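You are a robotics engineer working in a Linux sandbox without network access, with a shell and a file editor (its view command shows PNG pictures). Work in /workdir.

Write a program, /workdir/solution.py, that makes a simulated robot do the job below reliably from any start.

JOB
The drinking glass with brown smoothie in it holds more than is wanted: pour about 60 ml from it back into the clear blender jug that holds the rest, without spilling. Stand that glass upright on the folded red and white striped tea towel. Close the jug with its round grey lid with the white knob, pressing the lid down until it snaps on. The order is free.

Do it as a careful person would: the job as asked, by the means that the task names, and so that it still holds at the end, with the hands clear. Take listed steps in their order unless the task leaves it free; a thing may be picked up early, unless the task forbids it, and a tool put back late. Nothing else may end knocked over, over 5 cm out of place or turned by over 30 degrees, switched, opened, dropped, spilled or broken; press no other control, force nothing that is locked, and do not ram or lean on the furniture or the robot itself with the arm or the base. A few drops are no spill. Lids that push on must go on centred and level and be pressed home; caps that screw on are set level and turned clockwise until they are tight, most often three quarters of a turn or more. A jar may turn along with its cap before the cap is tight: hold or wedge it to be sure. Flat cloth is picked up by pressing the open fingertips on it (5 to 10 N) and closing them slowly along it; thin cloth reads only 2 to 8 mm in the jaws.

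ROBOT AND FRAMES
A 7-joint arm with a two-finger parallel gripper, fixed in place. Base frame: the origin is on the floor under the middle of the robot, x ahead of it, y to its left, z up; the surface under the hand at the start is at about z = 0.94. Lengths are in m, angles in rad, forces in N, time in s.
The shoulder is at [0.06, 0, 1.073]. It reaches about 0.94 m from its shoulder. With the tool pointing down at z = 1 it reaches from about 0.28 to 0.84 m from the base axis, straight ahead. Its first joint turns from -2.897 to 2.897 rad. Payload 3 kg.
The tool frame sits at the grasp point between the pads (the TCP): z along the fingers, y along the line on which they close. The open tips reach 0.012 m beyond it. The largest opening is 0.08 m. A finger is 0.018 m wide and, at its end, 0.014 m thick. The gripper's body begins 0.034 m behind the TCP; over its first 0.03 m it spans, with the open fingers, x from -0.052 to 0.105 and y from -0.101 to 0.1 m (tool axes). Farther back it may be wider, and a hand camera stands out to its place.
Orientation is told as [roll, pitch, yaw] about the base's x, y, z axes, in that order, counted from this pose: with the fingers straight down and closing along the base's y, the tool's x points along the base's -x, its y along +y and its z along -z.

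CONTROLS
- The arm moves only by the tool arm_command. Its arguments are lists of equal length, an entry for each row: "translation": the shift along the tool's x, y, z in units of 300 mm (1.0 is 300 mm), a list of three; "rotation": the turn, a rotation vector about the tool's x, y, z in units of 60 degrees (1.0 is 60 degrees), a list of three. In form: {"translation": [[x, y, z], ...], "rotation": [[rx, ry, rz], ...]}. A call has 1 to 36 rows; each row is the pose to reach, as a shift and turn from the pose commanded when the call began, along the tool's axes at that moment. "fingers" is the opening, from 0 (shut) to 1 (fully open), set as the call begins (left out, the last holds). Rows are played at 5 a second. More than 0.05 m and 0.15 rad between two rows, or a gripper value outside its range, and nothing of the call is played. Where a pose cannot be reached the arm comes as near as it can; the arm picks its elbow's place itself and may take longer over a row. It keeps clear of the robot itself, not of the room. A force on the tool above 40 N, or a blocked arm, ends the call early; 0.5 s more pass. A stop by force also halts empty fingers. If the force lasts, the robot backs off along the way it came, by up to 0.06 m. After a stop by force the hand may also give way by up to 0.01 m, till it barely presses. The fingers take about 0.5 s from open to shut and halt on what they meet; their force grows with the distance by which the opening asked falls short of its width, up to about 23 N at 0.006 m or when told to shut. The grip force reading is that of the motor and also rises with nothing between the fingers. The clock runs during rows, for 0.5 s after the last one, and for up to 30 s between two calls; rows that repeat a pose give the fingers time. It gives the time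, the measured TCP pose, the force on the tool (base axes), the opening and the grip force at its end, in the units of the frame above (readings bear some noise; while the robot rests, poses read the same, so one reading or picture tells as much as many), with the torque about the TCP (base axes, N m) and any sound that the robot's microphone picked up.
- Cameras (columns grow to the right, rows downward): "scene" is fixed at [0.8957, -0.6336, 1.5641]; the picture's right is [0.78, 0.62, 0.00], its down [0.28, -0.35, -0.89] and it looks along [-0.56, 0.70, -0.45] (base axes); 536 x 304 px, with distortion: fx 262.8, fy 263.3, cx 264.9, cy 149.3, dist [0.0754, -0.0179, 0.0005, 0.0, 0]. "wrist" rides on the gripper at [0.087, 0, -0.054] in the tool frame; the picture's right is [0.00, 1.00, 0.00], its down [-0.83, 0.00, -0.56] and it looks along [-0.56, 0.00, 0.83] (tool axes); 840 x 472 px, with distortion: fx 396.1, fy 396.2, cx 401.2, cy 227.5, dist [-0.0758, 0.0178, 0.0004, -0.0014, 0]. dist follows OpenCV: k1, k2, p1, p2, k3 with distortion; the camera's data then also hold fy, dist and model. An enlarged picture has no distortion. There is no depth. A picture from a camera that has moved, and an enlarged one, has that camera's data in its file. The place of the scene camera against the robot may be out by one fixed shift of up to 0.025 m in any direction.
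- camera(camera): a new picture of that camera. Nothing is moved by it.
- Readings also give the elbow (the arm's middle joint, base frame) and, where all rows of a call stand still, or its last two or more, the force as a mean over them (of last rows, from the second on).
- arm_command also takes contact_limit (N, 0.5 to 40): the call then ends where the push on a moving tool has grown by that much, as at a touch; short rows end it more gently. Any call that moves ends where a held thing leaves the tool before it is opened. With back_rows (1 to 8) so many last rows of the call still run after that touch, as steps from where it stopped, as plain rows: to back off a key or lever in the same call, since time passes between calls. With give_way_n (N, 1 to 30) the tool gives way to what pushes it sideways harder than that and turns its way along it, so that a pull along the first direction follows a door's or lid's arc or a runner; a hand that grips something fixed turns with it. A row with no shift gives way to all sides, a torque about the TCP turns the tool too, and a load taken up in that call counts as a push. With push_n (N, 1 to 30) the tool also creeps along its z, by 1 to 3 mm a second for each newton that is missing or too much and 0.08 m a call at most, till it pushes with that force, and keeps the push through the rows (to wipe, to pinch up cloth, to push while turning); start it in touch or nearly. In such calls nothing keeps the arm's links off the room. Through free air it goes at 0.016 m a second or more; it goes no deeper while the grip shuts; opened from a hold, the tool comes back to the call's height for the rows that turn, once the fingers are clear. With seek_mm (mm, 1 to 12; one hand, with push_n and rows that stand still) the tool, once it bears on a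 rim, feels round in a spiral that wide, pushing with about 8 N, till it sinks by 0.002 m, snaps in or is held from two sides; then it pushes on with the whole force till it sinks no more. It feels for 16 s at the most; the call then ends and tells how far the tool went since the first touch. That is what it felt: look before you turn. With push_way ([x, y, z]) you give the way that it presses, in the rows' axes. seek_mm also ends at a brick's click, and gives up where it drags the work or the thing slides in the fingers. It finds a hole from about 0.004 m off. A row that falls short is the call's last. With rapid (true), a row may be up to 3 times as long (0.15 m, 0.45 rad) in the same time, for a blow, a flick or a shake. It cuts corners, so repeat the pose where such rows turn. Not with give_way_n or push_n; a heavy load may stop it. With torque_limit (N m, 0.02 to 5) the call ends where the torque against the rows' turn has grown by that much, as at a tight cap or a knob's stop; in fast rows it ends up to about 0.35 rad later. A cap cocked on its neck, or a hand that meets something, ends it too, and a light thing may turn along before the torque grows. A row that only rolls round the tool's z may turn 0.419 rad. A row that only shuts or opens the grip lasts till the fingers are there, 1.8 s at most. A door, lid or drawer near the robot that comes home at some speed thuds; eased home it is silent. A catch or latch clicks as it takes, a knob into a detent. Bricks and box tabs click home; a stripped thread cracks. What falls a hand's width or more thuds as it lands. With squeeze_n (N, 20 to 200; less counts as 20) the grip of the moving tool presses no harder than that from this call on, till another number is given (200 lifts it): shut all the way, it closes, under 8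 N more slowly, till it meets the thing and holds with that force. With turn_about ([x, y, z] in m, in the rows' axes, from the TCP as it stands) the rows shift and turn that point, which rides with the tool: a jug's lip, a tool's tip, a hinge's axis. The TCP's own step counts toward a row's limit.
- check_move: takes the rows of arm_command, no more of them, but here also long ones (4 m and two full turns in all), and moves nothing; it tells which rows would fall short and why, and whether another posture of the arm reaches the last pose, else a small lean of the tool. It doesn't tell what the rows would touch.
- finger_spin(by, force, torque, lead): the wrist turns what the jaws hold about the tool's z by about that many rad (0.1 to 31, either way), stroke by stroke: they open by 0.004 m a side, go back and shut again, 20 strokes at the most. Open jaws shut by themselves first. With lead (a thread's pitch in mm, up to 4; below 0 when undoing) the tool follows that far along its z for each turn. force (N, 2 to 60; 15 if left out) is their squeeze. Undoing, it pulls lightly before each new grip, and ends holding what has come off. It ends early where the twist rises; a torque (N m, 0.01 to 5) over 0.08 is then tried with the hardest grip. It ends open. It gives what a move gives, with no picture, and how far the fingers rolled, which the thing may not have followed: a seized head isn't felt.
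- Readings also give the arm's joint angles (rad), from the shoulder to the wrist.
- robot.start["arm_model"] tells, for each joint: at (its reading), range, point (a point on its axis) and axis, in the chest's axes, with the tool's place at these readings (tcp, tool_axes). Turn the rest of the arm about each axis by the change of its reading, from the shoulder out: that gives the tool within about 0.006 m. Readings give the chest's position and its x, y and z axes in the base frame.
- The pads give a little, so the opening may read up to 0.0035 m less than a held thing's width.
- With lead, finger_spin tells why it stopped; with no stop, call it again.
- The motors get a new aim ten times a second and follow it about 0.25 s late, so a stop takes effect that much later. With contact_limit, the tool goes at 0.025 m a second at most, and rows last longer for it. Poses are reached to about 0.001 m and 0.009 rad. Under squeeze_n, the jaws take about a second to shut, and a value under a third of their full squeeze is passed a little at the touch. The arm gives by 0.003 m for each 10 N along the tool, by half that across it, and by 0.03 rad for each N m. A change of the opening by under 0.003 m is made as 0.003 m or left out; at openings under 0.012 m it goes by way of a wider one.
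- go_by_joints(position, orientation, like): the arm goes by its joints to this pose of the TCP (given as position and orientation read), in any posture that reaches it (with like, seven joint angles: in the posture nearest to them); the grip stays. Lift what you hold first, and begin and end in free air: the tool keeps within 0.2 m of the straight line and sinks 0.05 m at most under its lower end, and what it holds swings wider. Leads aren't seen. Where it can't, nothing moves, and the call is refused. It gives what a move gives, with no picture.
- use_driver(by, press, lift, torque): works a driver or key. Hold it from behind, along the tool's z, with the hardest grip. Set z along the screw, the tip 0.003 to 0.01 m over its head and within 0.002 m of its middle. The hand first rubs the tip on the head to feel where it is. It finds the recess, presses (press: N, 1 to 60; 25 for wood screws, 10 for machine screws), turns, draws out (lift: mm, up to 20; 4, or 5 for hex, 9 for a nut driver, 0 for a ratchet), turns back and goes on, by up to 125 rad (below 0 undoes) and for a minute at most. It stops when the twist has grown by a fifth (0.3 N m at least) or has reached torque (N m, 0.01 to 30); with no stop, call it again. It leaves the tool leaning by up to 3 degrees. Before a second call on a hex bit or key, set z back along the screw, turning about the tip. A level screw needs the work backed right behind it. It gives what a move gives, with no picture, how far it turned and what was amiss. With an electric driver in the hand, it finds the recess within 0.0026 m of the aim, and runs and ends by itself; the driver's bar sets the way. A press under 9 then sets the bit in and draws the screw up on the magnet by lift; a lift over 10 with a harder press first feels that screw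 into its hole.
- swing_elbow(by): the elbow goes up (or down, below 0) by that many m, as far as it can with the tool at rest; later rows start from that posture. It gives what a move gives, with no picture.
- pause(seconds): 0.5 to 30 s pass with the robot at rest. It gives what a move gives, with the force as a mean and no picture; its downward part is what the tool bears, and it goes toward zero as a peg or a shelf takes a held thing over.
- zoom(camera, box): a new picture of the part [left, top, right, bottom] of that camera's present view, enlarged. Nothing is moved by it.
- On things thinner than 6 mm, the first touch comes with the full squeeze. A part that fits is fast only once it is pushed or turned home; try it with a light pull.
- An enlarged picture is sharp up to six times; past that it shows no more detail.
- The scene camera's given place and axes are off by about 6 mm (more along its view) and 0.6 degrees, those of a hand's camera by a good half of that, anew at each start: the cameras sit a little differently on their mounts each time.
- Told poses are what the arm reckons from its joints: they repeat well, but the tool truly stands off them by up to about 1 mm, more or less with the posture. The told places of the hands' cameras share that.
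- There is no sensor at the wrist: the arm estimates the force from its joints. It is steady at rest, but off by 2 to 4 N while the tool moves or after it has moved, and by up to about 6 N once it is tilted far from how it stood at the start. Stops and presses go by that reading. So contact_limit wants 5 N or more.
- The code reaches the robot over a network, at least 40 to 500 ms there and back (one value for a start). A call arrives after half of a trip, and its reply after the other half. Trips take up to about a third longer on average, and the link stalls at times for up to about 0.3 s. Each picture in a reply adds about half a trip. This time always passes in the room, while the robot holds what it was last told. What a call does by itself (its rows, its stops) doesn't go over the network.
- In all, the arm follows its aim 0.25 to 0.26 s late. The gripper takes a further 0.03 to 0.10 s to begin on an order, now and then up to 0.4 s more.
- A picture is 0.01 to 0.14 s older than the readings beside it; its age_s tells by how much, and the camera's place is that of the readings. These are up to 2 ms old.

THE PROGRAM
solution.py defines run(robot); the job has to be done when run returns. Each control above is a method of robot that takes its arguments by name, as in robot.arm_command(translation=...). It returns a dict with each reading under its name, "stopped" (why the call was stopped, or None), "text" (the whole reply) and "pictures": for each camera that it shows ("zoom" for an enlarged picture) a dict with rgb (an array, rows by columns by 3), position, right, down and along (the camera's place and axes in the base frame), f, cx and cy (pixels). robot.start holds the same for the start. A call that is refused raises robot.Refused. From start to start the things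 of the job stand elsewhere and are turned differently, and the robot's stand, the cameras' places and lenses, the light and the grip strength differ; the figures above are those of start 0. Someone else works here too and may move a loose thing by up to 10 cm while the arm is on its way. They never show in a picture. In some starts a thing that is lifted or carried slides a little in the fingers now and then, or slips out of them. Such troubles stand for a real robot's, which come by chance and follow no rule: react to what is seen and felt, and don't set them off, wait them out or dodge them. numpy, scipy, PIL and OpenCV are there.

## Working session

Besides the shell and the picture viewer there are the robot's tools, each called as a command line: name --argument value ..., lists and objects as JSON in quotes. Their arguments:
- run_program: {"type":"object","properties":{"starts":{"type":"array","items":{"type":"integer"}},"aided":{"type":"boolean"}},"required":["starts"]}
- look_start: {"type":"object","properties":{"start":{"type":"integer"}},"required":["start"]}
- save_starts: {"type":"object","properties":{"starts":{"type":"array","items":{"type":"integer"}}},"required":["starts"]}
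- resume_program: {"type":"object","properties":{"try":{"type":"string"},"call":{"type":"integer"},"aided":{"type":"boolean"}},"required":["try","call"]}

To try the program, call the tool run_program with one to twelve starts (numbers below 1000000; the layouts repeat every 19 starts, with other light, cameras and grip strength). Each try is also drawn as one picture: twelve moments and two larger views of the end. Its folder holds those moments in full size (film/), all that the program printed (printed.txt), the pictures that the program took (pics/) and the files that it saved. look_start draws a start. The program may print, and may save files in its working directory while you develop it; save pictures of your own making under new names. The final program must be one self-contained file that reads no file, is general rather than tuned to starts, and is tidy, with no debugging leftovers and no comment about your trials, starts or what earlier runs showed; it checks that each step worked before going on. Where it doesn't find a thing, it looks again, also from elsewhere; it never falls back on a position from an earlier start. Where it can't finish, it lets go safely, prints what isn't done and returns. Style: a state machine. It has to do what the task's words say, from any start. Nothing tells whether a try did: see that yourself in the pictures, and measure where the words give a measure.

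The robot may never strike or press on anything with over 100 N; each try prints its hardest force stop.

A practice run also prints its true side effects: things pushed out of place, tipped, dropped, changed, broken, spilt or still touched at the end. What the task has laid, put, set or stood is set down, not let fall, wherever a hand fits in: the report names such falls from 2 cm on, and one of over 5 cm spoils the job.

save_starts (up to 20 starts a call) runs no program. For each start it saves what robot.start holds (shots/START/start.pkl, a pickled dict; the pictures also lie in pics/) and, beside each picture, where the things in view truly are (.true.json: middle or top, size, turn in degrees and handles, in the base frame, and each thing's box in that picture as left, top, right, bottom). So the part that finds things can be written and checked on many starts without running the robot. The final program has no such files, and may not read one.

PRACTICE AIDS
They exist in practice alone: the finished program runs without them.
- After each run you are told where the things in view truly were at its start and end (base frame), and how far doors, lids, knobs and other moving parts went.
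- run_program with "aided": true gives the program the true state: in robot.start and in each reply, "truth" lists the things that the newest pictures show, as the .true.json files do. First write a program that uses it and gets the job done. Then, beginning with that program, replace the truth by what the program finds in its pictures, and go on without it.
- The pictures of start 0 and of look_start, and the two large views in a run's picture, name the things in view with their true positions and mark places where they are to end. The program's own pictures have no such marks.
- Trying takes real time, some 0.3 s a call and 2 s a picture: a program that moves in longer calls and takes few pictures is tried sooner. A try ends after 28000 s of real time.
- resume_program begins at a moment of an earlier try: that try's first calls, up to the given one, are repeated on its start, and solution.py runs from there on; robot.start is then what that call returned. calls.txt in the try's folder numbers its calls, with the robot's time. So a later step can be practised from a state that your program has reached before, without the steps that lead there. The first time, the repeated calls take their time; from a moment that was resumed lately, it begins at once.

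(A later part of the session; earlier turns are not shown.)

```bash
cd /workdir && ls src dev && wc -l src/*.py && cat dev/lg.sh && cat src/60_job.py
```

```text
dev:
base.py
build.sh
cal.py
cam0.py
collect.py
ed.py
ex1.py
ex2.py
ex3.py
ex4.py
ex5.py
kin.py
kin0.py
lg.sh
log.py
lp.py
mont.py
mounts.pkl
pk.py
t1.py
t10.py
t11.py
t12.py
t13.py
t14.py
t15.py
t16.py
t17.py
t18.py
t19.py
t2.py
t20.py
t21.py
t22.py
t23.py
t24.py
t25.py
t26.py
t27.py
t28.py
t29.py
t3.py
t4.py
t5.py
t6.py
t7.py
t8.py
t9.py
tail.py
vis.py

src:
10_head.py
20_kin.py
30_plan.py
40_arm.py
50_view.py
52_find.py
54_held.py
58_room.py
60_job.py
   75 src/10_head.py
  145 src/20_kin.py
   72 src/30_plan.py
  133 src/40_arm.py
  213 src/50_view.py
  222 src/52_find.py
  218 src/54_held.py
  105 src/58_room.py
  605 src/60_job.py
 1788 total
# short log: sh dev/lg.sh RUNNUMBER starts...
n=$1; shift
for s in "$@"; do echo "== $s"; grep -E '^(   POUR|   JUG|Poured|[a-z_]+:|   push|Trace|  File)' /workdir/runs/${n}_start$s/log.txt | cut -c1-150 | uniq -c | head -${LINES_MAX:-14}; grep -E '^[a-z_]+ [0-9]' /workdir/runs/${n}_start$s/log.txt | cut -d' ' -f1 | head -40 | tr '\n' ' '; echo; done
# ---------------------------------------------------------------- the job

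TRAVEL_Z = WORKTOP_Z + JUG_HEIGHT + 0.09
SIDE_HEADINGS = rad(np.r_[10:50:5, 50:151:10, 210:311:10, 315:351:5])
TOP_HEADINGS = rad(np.arange(80, 281, 20))
SWEEP = rad(np.arange(-84, 43, 21))
MIRRORED_COST = 1.5  # the wrist has less room to turn at headings past half a turn
GLASS_DIP = rad(14)
GLASS_GRASP_HEIGHT = 0.060
GLASS_GRASP_AHEAD = 0.0095
GLASS_SQUEEZE = 20
LID_SQUEEZE = 200
KNOB_GRASP_HEIGHT = 0.0375
LID_SEAT = JUG_HEIGHT - LID_PLUG
LID_GRIP = np.array([0.0, 0.0, KNOB_GRASP_HEIGHT - LID_EDGE_HEIGHT, rad(90), 0.0])
LID_BALLS = np.array([[0.05 * np.cos(a), 0.05 * np.sin(a), 0.02, 0.02] for a in rad(np.arange(0, 360, 45))])
GLASS_BALLS = ((-0.025, -0.055, -0.082, -0.115), (0.045, 0.038, 0.034, 0.032))  # the last one allows for a slip
HELD_GAPS = {"glass": (0.06, 0.09), "lid": (0.028, 0.048)}
POUR_CLEARANCE = 0.02
SLIP_CLEARANCE = 0.04
POUR_LEAD = 0.02
POUR_PACE = (0.004, rad(0.8))
POUR_SECONDS = 2.5
POUR_RESERVE_ML = 1.5
POUR_TOLERANCE_ML = 4.5
MOST_POURS = 7
MOST_REGRASPS = 5
MOST_TROUBLES = 8
MOST_STEPS = 150


def raised(pose, z=TRAVEL_Z):
    return hand_pose(at_height(pose, max(pose[2], z)), *pose[3:])


def shifted(pose, up=0.0, back=0.0, left=0.0):
    shift = up * UP - back * heading_vector(pose[3]) + left * heading_vector(pose[3] + np.pi / 2)
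    return hand_pose(pose[:3] + shift, *pose[3:])


def detours(here, goal, held):
    """Ways to a goal, three poses each: straight, by way of the travel height, and by way of a place to turn the wrist."""
    start, end = to_polar(raised(here)), to_polar(raised(goal))
    reach, angle, z, heading, dip = end
    inner = from_polar([np.clip(reach, 0.4, 0.6), angle, z, np.clip(heading, rad(55), rad(305)), dip])
    turning = from_polar([0.36, (start[1] + angle) / 2, max(start[2], z), np.pi, dip if held else rad(75)])
    return [[here, here, goal], [here, here, raised(goal)], [here, raised(here), raised(goal)],
            [here, raised(here, here[2] + 0.08), inner], [raised(here), turning, raised(goal)]]


def around(place, reach=SEARCH_REACH):
    return disc_cells(place, reach)


def pour_lag(volume):
    """How far past brimming the thick smoothie needs to be tilted to run down to that volume in time."""
    return rad(2.65 + 0.04 * max(38.0 - volume, 0.0))


def grasp_way(foot, heading):
    """Poses from afar to the grasp of the glass that stands with its foot on a spot."""
    stops = ((0.18, 0.16), (0.09, 0.075), (GLASS_GRASP_HEIGHT, 0.04), (GLASS_GRASP_HEIGHT, GLASS_GRASP_AHEAD))
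    return [shifted(hand_pose(foot, heading, GLASS_DIP), *stop) for stop in stops]


class Job:
    """The state machine. Each state is a method that does one step, checks it and names the next state."""

    def __init__(self, robot):
        self.robot, self.arm, self.camera, self.room = robot, Arm(robot), Camera(), Room()
        self.held = self.grip = self.grip_gap = self.first_grip = self.taken_from = self.refuges = None
        self.full_ml = self.first_level = self.unloaded = None
        self.volumes, self.tried_headings = [], []
        self.extra_lag = 0.0
        self.poured = self.stood = self.closed = self.surveyed = self.grip_seen = False
        self.surveys = self.pours = self.regrasps = self.troubles = 0

    @property
    def left_ml(self):
        """What is in the glass, by the readings since the last pour."""
        return float(np.median(self.volumes or [150.0]))

    def run(self):
        state = self.survey
        for _ in range(MOST_STEPS):
            print(state.__name__, self.arm.reading["t"])  #D
            self.robot.tag = state.__name__  #D
            try:
                state = state()
            except (Trouble, self.robot.Refused, ValueError) as trouble:
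                if not isinstance(trouble, Trouble): import traceback; print(traceback.format_exc())  #D
                print(f"{state.__name__}: {trouble}")
                self.troubles += 1
                state = self.recover if self.troubles <= MOST_TROUBLES + 3 else None
            if state is None:
                break
        self.report()

    def report(self):
        amount = self.full_ml - self.left_ml if self.pours else 0.0
        steps = {"pouring the right amount": abs(amount - WANTED_ML) < 10.0,
                 "standing the glass on the towel": self.stood, "closing the jug": self.closed}
        left = [name for name, done in steps.items() if not done]
        print(f"Poured about {amount:.0f} ml.", "Not done: " + ", ".join(left) + "." if left else "The job is done.")

    def next_step(self):
        if not self.surveyed:
            return self.survey if self.troubles <= MOST_TROUBLES else None
        if not (self.poured and self.stood):
            return self.take_glass
        return self.inspect if self.closed else self.take_lid

    # ------------------------------------------------------------ looking and travelling

    def look(self):
        picture = self.robot.camera(camera="wrist")["pictures"]["wrist"]
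        return View(picture, self.camera, self.arm.position, self.arm.axes, self.arm.gap)

    def held_balls(self):
        if self.held == "glass":
            return np.column_stack([on_held(self.grip, 0.0, 0.0, GLASS_BALLS[0]), GLASS_BALLS[1]])
        return LID_BALLS if self.held == "lid" else NOTHING_HELD

    def travel(self, plans, extra=0.0, aim=(), aimed_legs=0):
        """Picks the best of the plans (lists of poses), goes to its first pose and tells which it was."""
        obstacles, aimed_at = self.room.obstacles(*aim)
        for _ in range(2):
            routes = [[*detour, *plan] for plan in plans for detour in detours(self.arm.pose, plan[0], self.held)]
            each = len(routes) // len(plans)
            index, cost = self.arm.choose(routes, obstacles, np.repeat(np.broadcast_to(extra, len(plans)), each),
                                          held=self.held_balls(), aimed_at=aimed_at, last_legs=aimed_legs)
            print('   route', index, index and index % each, round(cost, 2), None if index is None else np.degrees(to_polar(routes[index][3])[3]).round())  #D
            if cost < 0.8 * COLLISION:
                self.arm.move(*routes[index][:4], pace=CAREFUL if self.held == "glass" else BRISK)
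                return index // each
            self.arm.raise_elbow()
        raise Trouble("no clear way was found")

    def look_down(self, point, distance=0.31):
        """A picture of a point, from as nearly straight above as the arm gets."""
        choices = list(itertools.product(rad(np.arange(35, 326, 15)), (90, 80, 70, 60)))
        self.travel([[camera_pose(point, azimuth(point) + heading, rad(slope), distance)] for heading, slope in choices],
                    [(90 - slope) / 7 for _, slope in choices])
        return self.look()

    def approach(self, name, place, turns, way, aimed_legs):
        """Goes to the start of the way to a thing, from a side not tried before if that is easy. Gives the heading."""
        headings = azimuth(place) + turns
        shunned = MIRRORED_COST * (turns > np.pi) + sum(3 * np.exp(-((headings - tried) / rad(20)) ** 2)
                                                        for thing, tried in self.tried_headings if thing == name)
        heading = headings[self.travel([way(heading) for heading in headings], shunned, [name], aimed_legs)]
        self.tried_headings.append((name, heading))
        return heading

    def close_in(self, name, turns, way, aimed_legs, see_far, see_near):
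        """Goes to the first two poses on the way to a thing and looks from each, until it stays put. Gives the heading."""
        for _ in range(4):
            heading = self.approach(name, getattr(self.room, name), turns, way, aimed_legs)
            if see_far() <= 0.02:
                far, near = way(heading)[:2]
                self.arm.move(near, pace=CAREFUL)
                if see_near() <= 0.02:
                    return heading
                self.arm.move(raised(self.arm.pose, far[2]), pace=CAREFUL)
            self.tried_headings.pop()
        raise Trouble(f"the {name} does not stay in one place")

    # ------------------------------------------------------------ survey

    def sweep(self):
        """Pictures of the whole worktop from above; each survey takes them from other places."""
        arm, side = self.arm, 1 if azimuth(self.arm.pose) > 0 else -1
        inner = [from_polar([0.34, angle, WORKTOP_Z + 0.5, np.pi, rad(80)]) for angle in side * rad([42, 0, -42])]
        if self.surveys:
            self.travel([inner[:1]])
        arm.unwind(inner[0], [side * rad(42), -0.29, 0.0, 1.33, 0.0, 2.26, 0.0])
        views = [self.look()]
        for pose in inner[1:]:
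            arm.move(pose)
            views.append(self.look())
        for angle in SWEEP[::side] + rad(7) * (self.surveys % 3):
            eye = at_height(SHOULDER + 0.68 * heading_vector(angle), WORKTOP_Z + 0.48)
            if self.room.worktop[around(eye, 0.15)].mean() > 0.5:
                arm.move(camera_pose(eye, angle + rad(60), rad(85), 0.0))
                views.append(self.look())
        self.surveys += 1
        return views

    def survey(self):
        room, views = self.room, self.sweep()
        for _ in range(2):
            calibrate(views, self.camera)
        bare = bare_cells(views)
        room.outline_worktop(bare.any(0))
        room.find_things(views)
        room.map_clutter(views, bare)
        if not (room.lid is None and room.jug is not None and self.see_lid_on_jug()):
            if not any(self.see_jug(spot) for spot in room.jug_spots(views, bare.any(0))):
                room.jug = None
        print('   found', room.glass, room.glass_foot, room.lid, room.lid_foot, room.towel, room.jug, room.jug_level, room.handle, self.camera.error)  #D
        missing = [name for name in ("glass", "towel", "lid", "jug") if getattr(room, name) is None]
        if missing:
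            raise Trouble("not found: " + ", ".join(missing))
        if not (self.poured and self.stood):
            for place, side in ((room.towel, -1), (room.towel, 1), (room.glass, 1), (room.glass, -1)):
                beside = to_polar(hand_pose(place + 0.14 * heading_vector(azimuth(place) + side * rad(135)), 0.0, 0.0))
                views.append(self.look_down(from_polar([np.clip(beside[0], 0.3, 0.72), *beside[1:]])[:3], 0.45))
        room.map_clutter(views, bare_cells(views))
        self.surveyed, self.stood, self.closed = True, room.glass_on_towel(), self.closed and room.lid_foot > 0
        return self.next_step()

    def see_jug(self, guess):
        """Looks into the open jug near a place for where it stands, its level and its handle. Tells whether it is there."""
        room = self.room
        for aside in (0.0, 0.04, -0.04, 0.02):
            view = self.look_down(guess + JUG_USUAL_LEVEL * UP + aside * heading_vector(azimuth(guess) + np.pi / 2))
            found = find_jug(view, around(guess))
            print('   jug', found)  #D
            if found is not None:
                moved, guess = apart(found[0], guess), found[0]
                (room.jug, room.jug_level), room.handle = found, find_handle(view, guess)
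                if moved < 0.03:
                    return True
        return False

    def see_lid_on_jug(self):
        """Looks for the lid on top of the jug, and tells whether it is there."""
        room = self.room
        room.lid = find_lid(self.look_down(room.jug + JUG_HEIGHT * UP, 0.25), around(room.jug), LID_SEAT)
        if room.lid is not None:
            room.lid_foot = LID_SEAT
            room.move_jug(room.lid if self.closed else room.jug)
        return room.lid is not None

    # ------------------------------------------------------------ the glass

    def see_glass(self, view=None):
        """Finds the standing glass anew and tells by how much it has moved."""
        room = self.room
        place = find_glass(view or self.look(), around(room.glass), room.glass_foot, room.glass)
        if place is None:
            raise Trouble("the glass is not where it was")
        moved, room.glass = apart(place, room.glass), place
        print('   glass', place, round(moved, 4))  #D
        return moved

    def take_glass(self):
        arm, room = self.arm, self.room

        def way(heading):
            poses = grasp_way(room.glass + room.glass_foot * UP, heading)
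            return [*poses, shifted(poses[-1], 0.15)]

        *_, before, grasp, lifted = way(self.close_in("glass", SIDE_HEADINGS, way, 4, self.see_glass, self.see_glass))
        arm.move(before, pace=CAREFUL)
        arm.settle(before)
        arm.move(grasp, pace=SLOW)
        arm.stay(1.6, fingers=0.0, squeeze_n=GLASS_SQUEEZE)
        rim = room.glass + (room.glass_foot + GLASS_HEIGHT - BEAD_RADIUS) * UP
        self.grip, self.grip_gap = np.r_[(rim - grasp[:3]) @ tool_axes(*grasp[3:]), GLASS_DIP, 0.0], arm.gap
        self.check_glass(self.look())
        if not self.grip_seen:
            raise Trouble("the glass is not seen in the hand")
        self.held, self.first_grip, self.stood = "glass", self.grip, False
        self.refuges = itertools.cycle([self.stand_glass, self.put_glass_back])
        self.taken_from, room.glass = room.glass + room.glass_foot * UP, None
        arm.move(lifted, pace=CAREFUL)
        self.check_glass(self.look())
        if self.glass_has_slid() and self.may_regrasp():
            self.set_glass_down(self.taken_from, grasp[3])
            return self.take_glass
        return self.stand_glass if self.poured else self.carry_glass

    def check_hold(self, name):
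        least, most = HELD_GAPS[name]
        if not least < self.arm.gap < most:
            raise Trouble(f"the {name} is not in the hand")

    def check_glass(self, view):
        """Reads anew how the glass sits in the hand, and its volume. The tapered glass parts the fingers as it sinks."""
        self.check_hold("glass")
< truncated lines 358-374 >
...      def at_pads(grip):
            return on_held(grip, 0.0, 0.0, GLASS_GRASP_HEIGHT - GLASS_HEIGHT)[0]

        slide = (at_pads(self.grip) - at_pads(self.first_grip)) @ held_axes(self.grip)
        turn = abs(self.grip[3] - self.first_grip[3])
        return not self.grip_seen or slide[0] > 0.006 or np.linalg.norm(slide) > 0.014 or turn > rad(10)

    def may_regrasp(self):
        self.regrasps += 1
        return self.regrasps <= MOST_REGRASPS

    def pour_pose(self, heading, tilt, back=0.0, left=0.0):
        """The glass tilted with its lip over the jug's mouth and its foot clear of the jug's rim."""
        height = (JUG_HEIGHT + POUR_CLEARANCE + GLASS_HEIGHT * max(np.cos(tilt + BORE_TAPER), 0.0)
                  + SLIP_CLEARANCE * max(np.cos(1.5 * tilt), 0.0))
        lip = on_held(self.grip, GLASS_RIM_RADIUS, 0.0, 0.0)[0]
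        return shifted(pose_with(lip, self.room.jug, heading, self.grip[3] + tilt), height, POUR_LEAD + back, left)

    def tip(self, tilt, pace=CAREFUL, **offsets):
        *_, heading, dip = self.arm.pose
        tilts = np.linspace(dip - self.grip[3], tilt, int(abs(tilt - dip + self.grip[3]) / rad(8)) + 2)
        self.arm.move(*(self.pour_pose(heading, angle, **offsets) for angle in tilts[1:]), pace=pace)

    def carry_glass(self):
        """Brings the glass upright over the jug."""
        plans = [[self.pour_pose(heading, tilt) for tilt in rad([0, 30, 60, 90])]
                 for heading in azimuth(self.room.jug) + SIDE_HEADINGS]
        self.travel(plans, aim=["jug"], aimed_legs=3)
        self.arm.stay(0.8, trust=0.6)
        self.check_glass(self.look())
        return self.check_amount

    def check_amount(self):
        """Tells whether to pour more. A glass that has slid, or whose level is not clear, is first grasped anew."""
        if not self.pours:
            self.full_ml, self.first_level = self.left_ml, self.room.jug_level
        enough = self.left_ml < max(self.full_ml - WANTED_ML, 0.0) + POUR_TOLERANCE_ML or self.pours >= MOST_POURS
        sure = sum(abs(volume - self.left_ml) < 3.0 for volume in self.volumes) >= 2
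        if (not sure or (self.glass_has_slid() and not enough)) and self.may_regrasp():
            return self.stand_glass
        if not self.volumes:
            raise Trouble("the level in the glass cannot be read")
        self.poured = enough
        return self.stand_glass if enough else self.pour

    def sight_jug(self):
        """Finds the jug past the half tilted glass and tells by how much it has moved."""
        room = self.room
        for back, left in ((0.02, 0.0), (0.1, 0.06), (0.1, -0.06), (-0.05, 0.0)):
            self.tip(min(rad(45), brimming_tilt(self.left_ml) - rad(15)), back=back, left=left)
            place = glimpse_jug([self.look_past_glass()], room.jug, room.jug_level)
            print('   jug seen', None if place is None else (place - room.jug).round(4), glimpse_jug.q)  #D
            if place is not None:
                return room.move_jug(place)
        room.doubt("jug")
        raise Trouble("the jug is not where it was")

    def pour(self):
        """One careful tip, to the tilt at which the glass holds no more than it should; a large one stops a little short."""
        arm, target = self.arm, max(self.full_ml - WANTED_ML, 0.0)
        if self.sight_jug() > 0.02:
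            arm.move(hand_pose(arm.pose[:3] + 0.05 * UP, arm.heading, self.grip[3]), pace=CAREFUL)
            return self.carry_glass
        aim = target + POUR_RESERVE_ML * min((self.left_ml - target) / 20.0, 1.0)
        self.tip(brimming_tilt(self.left_ml) - rad(4))
        self.check_glass(self.look())
        self.pours += 1
        before, self.volumes = self.left_ml, [aim]
        self.tip(brimming_tilt(aim) + pour_lag(aim) + self.extra_lag, POUR_PACE)
        arm.stay(POUR_SECONDS, trust=0.6)
        view = self.look()
        self.tip(rad(12))
        self.check_glass(view)
        reached = held_tilt(view.tool, self.grip)
        self.volumes = [min(brimming_volume(reached - pour_lag(aim) - self.extra_lag), before)]
        for tilt in rad([12, 0]):
            self.tip(tilt)
            arm.stay(0.8, trust=0.6)
            self.check_glass(self.look())
        self.extra_lag = np.clip(reached - brimming_tilt(self.left_ml) - pour_lag(self.left_ml), rad(-1.5), rad(2.0))
        self.room.jug_level = self.first_level + 1e-6 * (self.full_ml - self.left_ml) / (np.pi * JUG_LIQUID_RADIUS ** 2)
        print('   POUR from', round(before, 1), 'aim', round(aim, 1), 'reached', np.degrees(reached).round(2), 'expected', round(self.volumes[0], 1), 'left', round(self.left_ml, 1), 'extra lag', np.degrees(self.extra_lag).round(2), 'poured', round(self.full_ml - self.left_ml, 1))  #D
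        return self.check_amount

    def glass_way(self, spot, heading):
        """Poses that bring the glass down on a spot, and the hand away; the hand stays steep enough to clear the worktop."""
        foot = on_held(self.grip, 0.0, 0.0, BEAD_RADIUS - GLASS_HEIGHT)[0]
        for dip in max(self.grip[3], GLASS_DIP - rad(4)) + rad(np.arange(20)):
            rest = pose_with(foot, spot + GLASS_FOOT_RADIUS * np.sin(dip - self.grip[3]) * UP, heading, dip)
            if hand_bottom(rest) > spot[2] + 0.004:
                break
        stops = ((0.15, 0.12), (0.07, 0.07), (0.035, 0.0), (0.0, 0.0))
        return [shifted(rest, *stop) for stop in stops] + grasp_way(spot, heading)[2::-1]

    def see_towel(self, view):
        """Finds the towel anew and tells by how much it has moved, or None."""
        room = self.room
        find_towel.q = None  #D
        found = find_towel(view, around(room.towel))
        print('   towel', found and (found[0] - room.towel).round(4), find_towel.q)  #D
        if found is None:
            return None
        moved = apart(found[0], room.towel)
        if moved > 0.02:
            room.towel, room.towel_turn = found
        return moved

    def stand_glass(self):
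        arm, room = self.arm, self.room

        def way(heading):
            return self.glass_way(room.towel + TOWEL_HEIGHT * UP, heading)

        def see_through_mouth():
            upright = arm.pose
            dip = min(rad(36), self.grip[3] + 0.6 * brimming_tilt(self.left_ml))
            arm.move(hand_pose(upright[:3], upright[3], dip), pace=CAREFUL)
            view = self.look_past_glass()
            arm.move(upright, pace=CAREFUL)
            moved = self.see_towel(view)
            if moved is None:
                room.doubt("towel")
                raise Trouble("the towel is not where it was")
            return moved

        heading = self.close_in("towel", SIDE_HEADINGS, way, 6, see_through_mouth,
                                lambda: self.see_towel(self.look_past_glass()) or 0.0)
        self.set_glass_down(room.towel + TOWEL_HEIGHT * UP, heading)
        self.check_glass_on_towel(self.look())
        return self.next_step()

    def check_glass_on_towel(self, view):
        self.stood = False
        self.see_glass(view)
        self.see_towel(view)
        self.stood = self.room.glass_on_towel()

    def set_glass_down(self, spot, heading):
        arm, room = self.arm, self.room
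        arm.move(self.glass_way(spot, heading)[2], pace=CAREFUL)
        self.check_glass(self.look())
        self.lower(self.glass_way(spot, heading)[3], 0.012)
        self.let_go()
        room.glass, room.glass_foot = at_height(spot, WORKTOP_Z), spot[2] - WORKTOP_Z
        far, near, before, grasp = grasp_way(spot, heading)
        arm.move(shifted(grasp, 0.0, 0.008), before, pace=SLOW)
        arm.move(near, far, pace=CAREFUL)

    def lower(self, rest, slack):
        """Lowers what is held until it is borne, which has to be at most slack above the pose of rest."""
        arm, height = self.arm, np.inf
        arm.move(shifted(rest, 0.012), pace=SLOW)
        arm.settle(shifted(rest, 0.012))
        for _ in range(4):
            touched = arm.touch(shifted(rest, -0.009), 6.0)
            sunk, height = height - (arm.position[2] - rest[2]), arm.position[2] - rest[2]
            print('   touch', touched, round(height, 4), arm.force, arm.sounds)  #D
            self.check_hold(self.held)
            if not touched or height < 0.003 or sunk < 0.0015:
                break
        if not touched or height > slack:
            raise Trouble(f"the {self.held} does not come to rest where it should")

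    def let_go(self):
        self.arm.stay(1.0, fingers=1.0)
        self.held = None

    # ------------------------------------------------------------ the lid

    def see_lid(self):
        """Finds the lying lid anew and tells by how much it has moved."""
        room, view = self.room, self.look()
        place = find_lid(view, around(room.lid), room.lid_foot)
        if place is None:
            raise Trouble("the lid is not where it was")
        moved, room.lid = apart(place, room.lid), place
        print('   lid', place, round(moved, 4))  #D
        return moved

    def take_lid(self):
        arm, room = self.arm, self.room
        if not room.lid_foot and not self.see_jug(room.jug):
            raise Trouble("the jug is not where it was")
        print('   JUG SAYS', round((room.jug_level - self.first_level) * 10100, 1), 'handle', room.handle)  #D

        def way(heading):
            foot = hand_pose(room.lid + room.lid_foot * UP, heading, rad(90))
            return [shifted(foot, *stop) for stop in ((0.22 - 0.4 * room.lid_foot, -0.03), (0.1, 0.0), (KNOB_GRASP_HEIGHT, 0.0))]

        _, above, grasp = way(self.close_in("lid", TOP_HEADINGS, way, 1, self.see_lid, self.see_lid))
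        arm.move(shifted(grasp, 0.015), pace=CAREFUL)
        arm.move(grasp, pace=SLOW)
        arm.settle(grasp)
        arm.stay(1.2, fingers=0.0, squeeze_n=LID_SQUEEZE)
        self.check_hold("lid")
        self.held, self.grip = "lid", LID_GRIP
        self.taken_from, room.lid = room.lid + room.lid_foot * UP, None
        arm.move(above, pace=CAREFUL)
        self.look_past_lid()
        return self.seat_lid

    def look_past_lid(self):
        """Reads anew how the lid sits in the hand, and gives the picture."""
        self.check_hold("lid")
        view = self.look()
        grip = see_lid_edge(view, self.grip)
        if grip is None:
            raise Trouble("the lid is not seen in the hand")
        print('   lid grip', (grip[:3] * 1000).round(1), np.degrees(grip[3:]).round(1), self.arm.gap, see_lid_edge.q)  #D
        hide_lid(view, grip)
        self.grip = grip
        return view

    def lid_over(self, spot, heading):
        """The pose in which the held lid lies level with its foot on a spot."""
        dip = self.grip[3] if abs(self.grip[3] - LID_GRIP[3]) > rad(2) else LID_GRIP[3]
        return pose_with(self.grip[:3], spot + LID_EDGE_HEIGHT * UP, heading, dip)

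    def seat_lid(self):
        """Looks at the jug from both sides of the lid, then lowers the lid into its mouth."""
        arm, room = self.arm, self.room

        def way(heading):
            seated = self.lid_over(room.jug + LID_SEAT * UP, heading)
            return [shifted(seated, *stop) for stop in ((0.07, 0.03, 0.13), (0.07, 0.03, -0.13), (0.035, 0.0, 0.0), (0.0, 0.0, 0.0))]

        heading = self.approach("jug", room.jug, TOP_HEADINGS, way, 2)
        views = [self.look_past_lid()]
        arm.move(way(heading)[1])
        views.append(self.look_past_lid())
        place = glimpse_jug(views[1:], room.jug, room.jug_level)
        both = glimpse_jug(views, room.jug, room.jug_level)
        print('   jug seen', None if place is None else (place - room.jug).round(4), None if both is None else (both - room.jug).round(4), glimpse_jug.q)  #D
        if both is None:
            room.doubt("jug")
            raise Trouble("the jug is not where it was")
        if apart(both, room.jug) > 0.004 and room.move_jug(both) > 0.02:
            return self.seat_lid
        arm.move(way(heading)[2], pace=CAREFUL)
        self.look_past_lid()
        arm.sounds, self.unloaded = "", arm.force
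        self.lower(way(heading)[3], 0.004)
        return self.press_lid

    def press_lid(self):
        arm, room = self.arm, self.room
        for push in (15, 22, 30):
            if "snap" not in arm.sounds:
                arm.stay(2.0, push_n=push)
                print('   push', arm.position, arm.force, arm.sounds)  #D
        for _ in range(4):
            load = arm.force[2] - self.unloaded[2]
            if load > 3.0:
                arm.aim = arm.position
                arm.play([shifted(arm.pose, 0.00035 * load)] * 3, trust=1.0)
        if "snap" not in arm.sounds and not arm.touch(shifted(arm.pose, 0.008), 6.0):
            raise Trouble("the lid has not snapped on")
        self.let_go()
        room.lid, room.lid_foot, self.closed = room.jug, LID_SEAT, True
        here = arm.pose
        arm.move(shifted(here, 0.03), pace=SLOW)
        arm.move(shifted(here, 0.065))
        return self.next_step()

    # ------------------------------------------------------------ the end, and what goes wrong

    def inspect(self):
        """A last look, with the hand clear, at the lid on the jug and the glass on the towel."""
        if not self.see_lid_on_jug():
            raise Trouble("the lid is not seen on the jug")
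        print('   lid on jug', self.room.lid)  #D
        self.check_glass_on_towel(self.look_down(self.room.glass + 0.05 * UP, 0.4))
        return None if self.stood else self.take_glass

    def recover(self):
        """Gets clear and has what is in the hand set down; after that the job goes on from a new survey."""
        arm, self.surveyed = self.arm, False
        arm.stay(0.4, trust=1.0)
        if self.held is None or not HELD_GAPS[self.held][0] < arm.gap < HELD_GAPS[self.held][1]:
            self.let_go()
            if arm.pose[2] < TRAVEL_Z:
                arm.move(hand_pose(arm.aim - 0.05 * arm.aim_axes[:, 2], *arm.pose[3:]), pace=SLOW)
                arm.move(raised(arm.pose, min(arm.pose[2] + 0.12, TRAVEL_Z)), pace=CAREFUL)
            return self.next_step()
        clear = at_height(arm.aim, min(arm.aim[2] + 0.06, max(arm.aim[2], TRAVEL_Z + 0.03)))
        arm.move(hand_pose(clear, arm.heading, max(self.grip[3], GLASS_DIP)), pace=CAREFUL)
        return next(self.refuges) if self.held == "glass" else self.put_lid_back

    def put_glass_back(self):
        spot = self.taken_from
        self.set_glass_down(spot, self.approach("towel", spot, SIDE_HEADINGS, lambda heading: self.glass_way(spot, heading), 6))
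        return self.next_step()

    def put_lid_back(self):
        spot = self.taken_from

        def way(heading):
            return [shifted(self.lid_over(spot, heading), height) for height in (0.1, 0.025, 0.0)]

        _, above, rest = way(self.approach("jug", spot, TOP_HEADINGS, way, 2))
        self.arm.move(above, pace=CAREFUL)
        self.lower(rest, 0.02)
        self.let_go()
        return self.recover


def run(robot):
    Job(robot).run()
```

```bash
cd /workdir && cat src/10_head.py src/20_kin.py src/30_plan.py src/40_arm.py
```

```text
"""Pour about 60 ml of smoothie from the glass back into the blender jug, stand
the glass on the striped tea towel and press the lid onto the jug.

The job runs as a state machine (class Job). Everything is found with the hand's
camera, whose mounting is calibrated on the speckled worktop. The glass is held
from the side and tipped forward; the camera looks into it and reads the level.

A hand pose is [x, y, z, heading, dip]: the fingers point along the heading and
dip below the horizontal, close sideways, and the camera is on top.
"""
import itertools

import cv2
import numpy as np
from scipy import ndimage
from scipy.optimize import brentq, least_squares
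from scipy.spatial.transform import Rotation

rad = np.radians
UP = np.array([0.0, 0.0, 1.0])

WANTED_ML = 60.0
WORKTOP_Z = 0.94

# The things of the job (m); heights count from their feet.
GLASS_HEIGHT = 0.114
GLASS_FOOT_RADIUS = 0.0315
GLASS_RIM_RADIUS = 0.0418
BEAD_RING = 0.0405  # the middle line of the round bead that forms the rim
BEAD_RADIUS = 0.0013
GLASS_DEPTH = 0.1036  # from that line to the floor
BORE_AT_RIM = 0.0392
BORE_TAPER = 0.0903
JUG_HEIGHT = 0.245
JUG_RADIUS = 0.066
JUG_SPOUT_REACH = 0.080
JUG_HANDLE_REACH = 0.125
JUG_USUAL_LEVEL = 0.14
JUG_LIQUID_RADIUS = 0.056  # at that level
JUG_TAPER = 0.07
LID_RADIUS = 0.069
LID_EDGE_HEIGHT = 0.0175
LID_DISC_HEIGHT = 0.023
LID_HEIGHT = 0.049
LID_PLUG = 0.010
KNOB_RADIUS = 0.0215
TOWEL_SIDE = 0.16
TOWEL_HEIGHT = 0.017


class Trouble(Exception):
    """A step did not work out."""


def heading_vector(angle):
    return np.array([np.cos(angle), np.sin(angle), 0.0])


def unit(vectors):
    return vectors / np.linalg.norm(vectors, axis=-1, keepdims=True)


def wrap(angle):
    return (angle + np.pi) % (2 * np.pi) - np.pi


def at_height(point, z):
    return np.array([point[0], point[1], z])


def apart(a, b):
    """Distance between two places, seen from above."""
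    return float(np.hypot(a[0] - b[0], a[1] - b[1]))


# ---------------------------------------------------------------- the arm's geometry

SHOULDER = np.array([0.06, 0.0, 1.073])
UPPER_ARM = np.array([0.0825, 0.0, 0.316])
FOREARM = np.array([-0.0825, 0.0, 0.384])
WRIST_TO_TCP = np.array([-0.088, 0.0, 0.207])
JOINT_RANGE = np.array([[-2.862, 2.862], [-1.728, 1.728], [-2.862, 2.862], [0.5, 3.037],
                        [-2.862, 2.862], [-0.576, 3.124], [-3.648, 2.077]])
CAMERA_PLACE = np.array([0.087, 0.0, -0.054])
CAMERA_TILT = rad(34.2)
TOOL_DOWN = np.diag([-1.0, 1.0, -1.0])

# Balls (x, y, z, radius) that fill the hand and the links, each in its own frame.
HAND_BALLS = np.array(
    [[0, y, z, 0.025] for y in (-0.078, -0.04, 0, 0.04, 0.078) for z in (-0.058, -0.08)]
    + [[0, y, z, 0.013] for y in (-0.092, 0.092) for z in (-0.045, -0.092)]
    + [[0, y, z, 0.013] for y in (-0.052, 0.052) for z in (0.0, -0.022)]
    + [[-0.039, y, -0.052, 0.013] for y in (-0.01, 0.01)]
    + [[0.09, 0, -0.064, 0.028], [0.055, 0, -0.09, 0.022], [0, 0, -0.128, 0.046],
       [0, 0.062, -0.128, 0.028], [0, -0.062, -0.128, 0.028], [0, 0, -0.17, 0.048], [0, 0, -0.21, 0.05]])
WRIST_BALLS = np.array([[0, 0, 0, 0.06], [0, 0.075, 0, 0.057], [0, 0.075, -0.08, 0.045],
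                        [0, 0.065, -0.15, 0.045], [0, 0.01, -0.21, 0.062], [0, 0, -0.28, 0.062]])
UPPER_ARM_BALLS = np.array([[0.0825, 0.055, 0.316, 0.062], [0.0825, -0.055, 0.316, 0.062],
                            [0, 0, 0.25, 0.068], [0, 0, 0.17, 0.068]])
NOTHING_HELD = np.zeros((0, 4))


def matrices(*entries):
    stacked = np.stack(np.broadcast_arrays(*entries), -1).astype(float)
    return stacked.reshape(stacked.shape[:-1] + (3, 3))


def about_z(angle):
    c, s = np.cos(angle), np.sin(angle)
    return matrices(c, -s, 0, s, c, 0, 0, 0, 1)


def about_y(angle):
    c, s = np.cos(angle), np.sin(angle)
    return matrices(c, 0, s, 0, 1, 0, -s, 0, c)


def tool_axes(heading, dip):
    ch, sh, cd, sd = np.cos(heading), np.sin(heading), np.cos(dip), np.sin(dip)
    return matrices(ch * sd, sh, ch * cd, sh * sd, -ch, sh * cd, cd, 0, -sd)


def hand_pose(position, heading, dip):
    return np.array([*position, heading, dip])


def pose_with(point, place, heading, dip):
    """The hand pose that brings a point of the tool frame to a place."""
    return hand_pose(place - tool_axes(heading, dip) @ point, heading, dip)


def camera_pose(target, heading, slope, distance):
    """The hand pose whose camera looks at a target, down by the slope."""
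    sight = np.cos(slope) * heading_vector(heading) - np.sin(slope) * UP
    return pose_with(CAMERA_PLACE, target - distance * sight, heading, slope - CAMERA_TILT)


def hand_bottom(pose):
    return (pose[2] + HAND_BALLS[:, :3] @ tool_axes(*pose[3:])[2] - HAND_BALLS[:, 3]).min()


def azimuth(point):
    return np.arctan2(point[..., 1] - SHOULDER[1], point[..., 0] - SHOULDER[0])


def to_polar(pose):
    """Hand poses as [reach, azimuth, z, heading against the azimuth, dip]."""
    angle = azimuth(pose)
    reach = np.hypot(pose[..., 0] - SHOULDER[0], pose[..., 1] - SHOULDER[1])
    return np.stack([reach, angle, pose[..., 2], pose[..., 3] - angle, pose[..., 4]], -1)


def from_polar(polar):
    reach, angle, z, heading, dip = np.moveaxis(np.asarray(polar, float), -1, 0)
    return np.stack([SHOULDER[0] + reach * np.cos(angle), SHOULDER[1] + reach * np.sin(angle),
                     z, heading + angle, dip], -1)


def between(start, end, shares):
    """Poses on the way from start to end, swinging round the robot's base."""
    a, b = to_polar(start)[..., None, :], to_polar(end)[..., None, :]
    return from_polar(a + (b - a) * np.asarray(shares)[:, None])


def effort(start, end, step, turn):
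    """The number of steps of that size between poses."""
    change = end - start
    return np.maximum(np.linalg.norm(change[..., :3], axis=-1) / step,
                      np.linalg.norm(change[..., 3:], axis=-1) / turn)


class Links:
    """Places and axes of the links for a batch of joint angles."""

    def __init__(self, joints):
        q = joints.T
        first = about_z(q[0])
        second = first @ about_y(q[1])
        self.upper = second @ about_z(q[2])
        fourth = self.upper @ about_y(q[3])
        self.fore = fourth @ about_z(q[4])
        sixth = self.fore @ about_y(q[5])
        self.tool = sixth @ about_z(q[6])
        self.elbow = SHOULDER + self.upper @ UPPER_ARM
        self.wrist = self.elbow + fourth @ FOREARM
        self.tcp = self.wrist + sixth @ WRIST_TO_TCP
        self.axes = np.stack([first[..., 2], first[..., 1], second[..., 2], self.upper[..., 1],
                              fourth[..., 2], self.fore[..., 1], sixth[..., 2]], 1)

    def jacobian(self):
        shoulder = np.broadcast_to(SHOULDER, self.tcp.shape)
        pivots = np.stack([shoulder] * 3 + [self.elbow, self.wrist, self.wrist, self.tcp], 1)
        levers = np.cross(self.axes, self.tcp[:, None] - pivots)
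        return np.concatenate([levers, self.axes], 2).transpose(0, 2, 1)

    def miss(self, poses):
        """Shift and turn that are left to the poses."""
        goal = tool_axes(poses[:, 3], poses[:, 4])
        turn = 0.5 * np.cross(self.tool, goal, axis=1).sum(2)
        return np.hstack([poses[:, :3] - self.tcp, turn])

    def balls(self, held):
        """Centres and radii of the balls: the held thing's, the hand's, then the links'."""
        parts = [(np.vstack([held, HAND_BALLS]), self.tcp, self.tool),
                 (WRIST_BALLS, self.wrist, self.fore), (UPPER_ARM_BALLS, SHOULDER[None], self.upper)]
        centres = [origin[:, None] + balls[:, :3] @ axes.transpose(0, 2, 1) for balls, origin, axes in parts]
        return np.concatenate(centres, 1), np.concatenate([part[0][:, 3] for part in parts])


def follow(joints, poses):
    """Joint angles after a small step to the poses, by the least joint motion."""
    for _ in range(2):
        links = Links(joints)
        jacobian = links.jacobian()
        gram = jacobian @ jacobian.transpose(0, 2, 1) + 2e-5 * np.eye(6)
        change = (jacobian.transpose(0, 2, 1) @ np.linalg.solve(gram, links.miss(poses)[..., None]))[..., 0]
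        joints = np.clip(joints + np.clip(change, -0.4, 0.4), JOINT_RANGE[:, 0], JOINT_RANGE[:, 1])
    return joints


# ---------------------------------------------------------------- obstacles and routes

CELL = 0.005
MAP_CORNER = np.array([-0.25, -0.95])
MAP_SHAPE = (280, 380)
MAP_POINTS = MAP_CORNER + CELL * np.moveaxis(np.indices(MAP_SHAPE), 0, -1)
OUT_OF_REACH = 1000.0
COLLISION = 100.0


def disc_cells(centre, radius):
    return np.linalg.norm(MAP_POINTS - centre[:2], axis=-1) <= radius


def hull_cells(cells):
    outline = cv2.convexHull(np.argwhere(cells)[:, ::-1].astype(np.int32))
    return cv2.fillConvexPoly(np.zeros(cells.shape, np.uint8), outline, 1) > 0


class Obstacle:
    """Cells of the map that are taken up to a height, and the room to leave them."""

    def __init__(self, cells, height, margin, weight=1.0, hand_only=False):
        self.distance = ndimage.distance_transform_edt(~cells) * CELL if cells.any() else np.ones(MAP_SHAPE)
        self.top, self.margin, self.weight, self.hand_only = WORKTOP_Z + height, margin, weight, hand_only

    def cost(self, cells, heights, radii):
        gap = np.hypot(self.distance[cells], np.maximum(heights - self.top, 0.0)) - radii
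        if self.hand_only:
            gap = gap[:, :-len(WRIST_BALLS) - len(UPPER_ARM_BALLS)]
        gap = gap.min(1)
        near = np.maximum(1 - gap / self.margin, 0.0)
        return self.weight * (10 * near ** 2 + COLLISION * (gap < 0))


def route_costs(joints, routes, obstacles, held=NOTHING_HELD, aimed_at=(), last_legs=0):
    """Plays a batch of routes (route, key pose, pose) on the arm's model and rates them.

    The obstacles aimed_at count on all but the last legs.
    """
    count, keys = routes.shape[:2]
    joints = np.tile(joints, (count, 1))
    crowding, strain, travel = np.zeros((3, count))
    failed = np.zeros(count, bool)
    for leg in range(keys - 1):
        alive = np.flatnonzero(~failed)
        if not len(alive):
            break
        start, end = routes[alive, leg], routes[alive, leg + 1]
        steps = int(np.ceil(effort(start, end, 0.025, 0.1).max())) + 1
        present = [*obstacles, *(aimed_at if leg < keys - 1 - last_legs else ())]
        q = joints[alive]
        for poses in between(start, end, np.arange(1, steps + 1) / steps).transpose(1, 0, 2):
            before, q = q, follow(q, poses)
            links = Links(q)
            miss = links.miss(poses)
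            failed[alive] |= (np.abs(miss[:, :3]).max(1) > 0.002) | (np.abs(miss[:, 3:]).max(1) > 0.01)
            centres, radii = links.balls(held)
            index = np.clip(np.rint((centres[..., :2] - MAP_CORNER) / CELL), 0, np.array(MAP_SHAPE) - 1).astype(int)
            cells, heights = (index[..., 0], index[..., 1]), centres[..., 2]
            cost = sum(obstacle.cost(cells, heights, radii) for obstacle in present)
            lowest = (heights - radii)[:, -len(WRIST_BALLS) - len(UPPER_ARM_BALLS):].min(1) - WORKTOP_Z
            cost = cost + 10 * np.maximum(1 - lowest / 0.04, 0) ** 2 + COLLISION * (lowest < 0.005)
            crowding[alive] = np.maximum(crowding[alive], cost)
            slack = np.minimum(q - JOINT_RANGE[:, 0], JOINT_RANGE[:, 1] - q).min(1)
            strain[alive] = np.maximum(strain[alive], 6 * np.maximum(1 - slack / 0.25, 0) ** 2)
            travel[alive] += np.linalg.norm(q - before, axis=1) + 0.02 * cost / steps
        joints[alive] = q
    strain += np.maximum(np.abs(joints[:, 2]) - 1.0, 0)
    return crowding + strain + 0.25 * travel + OUT_OF_REACH * failed


# ---------------------------------------------------------------- moving

BRISK = (0.042, 0.125)
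CAREFUL = (0.028, 0.08)
SLOW = (0.01, 0.04)
MOST_ROWS = 36


class Arm:
    """Turns hand poses into rows, and keeps track of the pose last commanded."""

    def __init__(self, robot):
        self.robot = robot
        self.heading = np.pi
        self.sounds = ""
        self.note(robot.start, 1.0)

    def note(self, reply, trust):
        """Takes a reading, and draws the commanded pose toward it by the share trust."""
        self.reading = reply
        self.position = np.array(reply["position"], float)
        self.axes = Rotation.from_euler("xyz", reply["orientation"]).as_matrix() @ TOOL_DOWN
        self.joints = np.array(reply["joint angles"], float)
        self.gap = reply["finger_gap"]
        self.sounds += str(reply.get("heard") or "")
        if trust >= 1.0:
            self.aim, self.aim_axes = self.position, self.axes
        else:
            turn = Rotation.from_matrix(self.aim_axes.T @ self.axes).as_rotvec()
            self.aim = self.aim + trust * (self.position - self.aim)
            self.aim_axes = self.aim_axes @ Rotation.from_rotvec(0.5 * trust * turn).as_matrix()
        self.heading += wrap(np.arctan2(self.aim_axes[0, 1], -self.aim_axes[1, 1]) - self.heading)

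    @property
    def pose(self):
        return hand_pose(self.aim, self.heading, np.arctan2(-self.aim_axes[2, 2], self.aim_axes[2, 0]))

    @property
    def force(self):
        return np.array(self.reading.get("mean force", self.reading["force"]), float)

    def rows(self, poses):
        poses = np.asarray(poses)
        turns = Rotation.from_matrix(self.aim_axes.T @ tool_axes(poses[:, 3], poses[:, 4])).as_rotvec()
        for before, turn in zip(turns, turns[1:]):
            whole = 2 * np.pi * turn / max(np.linalg.norm(turn), 1e-9)
            turn[:] = min((turn, turn - whole), key=lambda option: np.linalg.norm(option - before))
        return {"translation": ((poses[:, :3] - self.aim) @ self.aim_axes / 0.3).tolist(),
                "rotation": (turns / rad(60)).tolist()}

    def play(self, poses, trust=0.6, **options):
        """One call. Tells whether it ran to its end."""
        reply = self.robot.arm_command(**self.rows(poses), **options)
        self.aim, self.heading = poses[-1][:3], poses[-1][3]
        self.aim_axes = tool_axes(*poses[-1][3:])
        whole = not reply["stopped"] and "out of reach" not in reply["text"]
        self.note(reply, trust if whole else 1.0)
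        return whole

    def paced(self, keys, pace):
        """The way through the key poses as calls whose rows start and stop gently."""
        keys = [self.pose, *keys]
        shares = np.linspace(0, 1, 41)
        way = np.vstack([between(a, b, shares) for a, b in zip(keys, keys[1:])])
        covered = np.r_[0, np.cumsum(effort(way[:-1], way[1:], *pace) + 1e-9)]
        calls = int(np.ceil(covered[-1] / min(MOST_ROWS - 4, 0.9 * np.pi / pace[1])))
        length = covered[-1] / calls
        speeds = np.r_[0.35, 0.7, np.ones(max(int(np.ceil(length - 2.1)), 0)), 0.7, 0.35]
        marks = np.cumsum(speeds) / speeds.sum()
        return [np.column_stack([np.interp((call + marks) * length, covered, column) for column in way.T])
                for call in range(calls)]

    def move(self, *keys, pace=BRISK, **options):
        """Goes through the key poses and comes to rest, or raises Trouble."""
        for poses in self.paced(keys, pace):
            if not self.play(np.vstack([poses, poses[-1]]), **options):
                raise Trouble(f"a move ended early ({self.reading['stopped'] or 'out of reach'})")

    def settle(self, pose):
        """Takes out what is left between the measured pose and the one wanted."""
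        for _ in range(2):
            if np.linalg.norm(self.position - pose[:3]) < 0.0008:
                break
            self.aim = self.position
            self.play([pose] * 2)

    def touch(self, pose, limit):
        """Creeps toward a pose. Tells whether it met something on the way."""
        steps = int(np.ceil(effort(self.pose, pose, 0.001, 0.02)))
        steps = int(np.clip(steps, 1, MOST_ROWS))
        return not self.play(between(self.pose, pose, np.arange(1, steps + 1) / steps), contact_limit=limit)

    def stay(self, seconds, trust=0.0, **options):
        rows = [[0.0, 0.0, 0.0]] * max(int(round(seconds * 5)), 1)
        self.note(self.robot.arm_command(translation=rows, rotation=rows, **options), trust)

    def raise_elbow(self):
        try:
            self.note(self.robot.swing_elbow(by=0.3), 0.6)
        except self.robot.Refused:
            pass

    def unwind(self, pose, joints):
        """Goes to a pose in free air, in the posture nearest to these joint angles."""
        angles = Rotation.from_matrix(tool_axes(*pose[3:]) @ TOOL_DOWN.T).as_euler("xyz")
        try:
            self.note(self.robot.go_by_joints(position=pose[:3].tolist(), orientation=angles.tolist(), like=joints), 1.0)
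            self.heading = pose[3] + wrap(self.heading - pose[3])
        except self.robot.Refused:
            self.raise_elbow()
            self.move(pose)

    def can_follow(self, keys):
        """The robot's own word on whether all of a route is in reach."""
        keys = [self.pose, *keys]
        parts = MOST_ROWS // (len(keys) - 1)
        shares = np.arange(1, parts + 1) / parts
        way = np.vstack([between(a, b, shares) for a, b in zip(keys, keys[1:])])
        try:
            return "every row is in reach" in self.robot.check_move(**self.rows(way))["text"]
        except self.robot.Refused:
            return True

    def choose(self, routes, obstacles, extra=0.0, **options):
        """The index of the best route (each a list of key poses) that can be followed, and its cost."""
        routes = np.array([[self.pose, *route] for route in routes])
        costs = route_costs(self.joints, routes, obstacles, **options) + extra
        for index in np.argsort(costs)[:8]:
            if costs[index] < OUT_OF_REACH and self.can_follow(routes[index, 1:]):
                return int(index), float(costs[index])
        return None, np.inf
```

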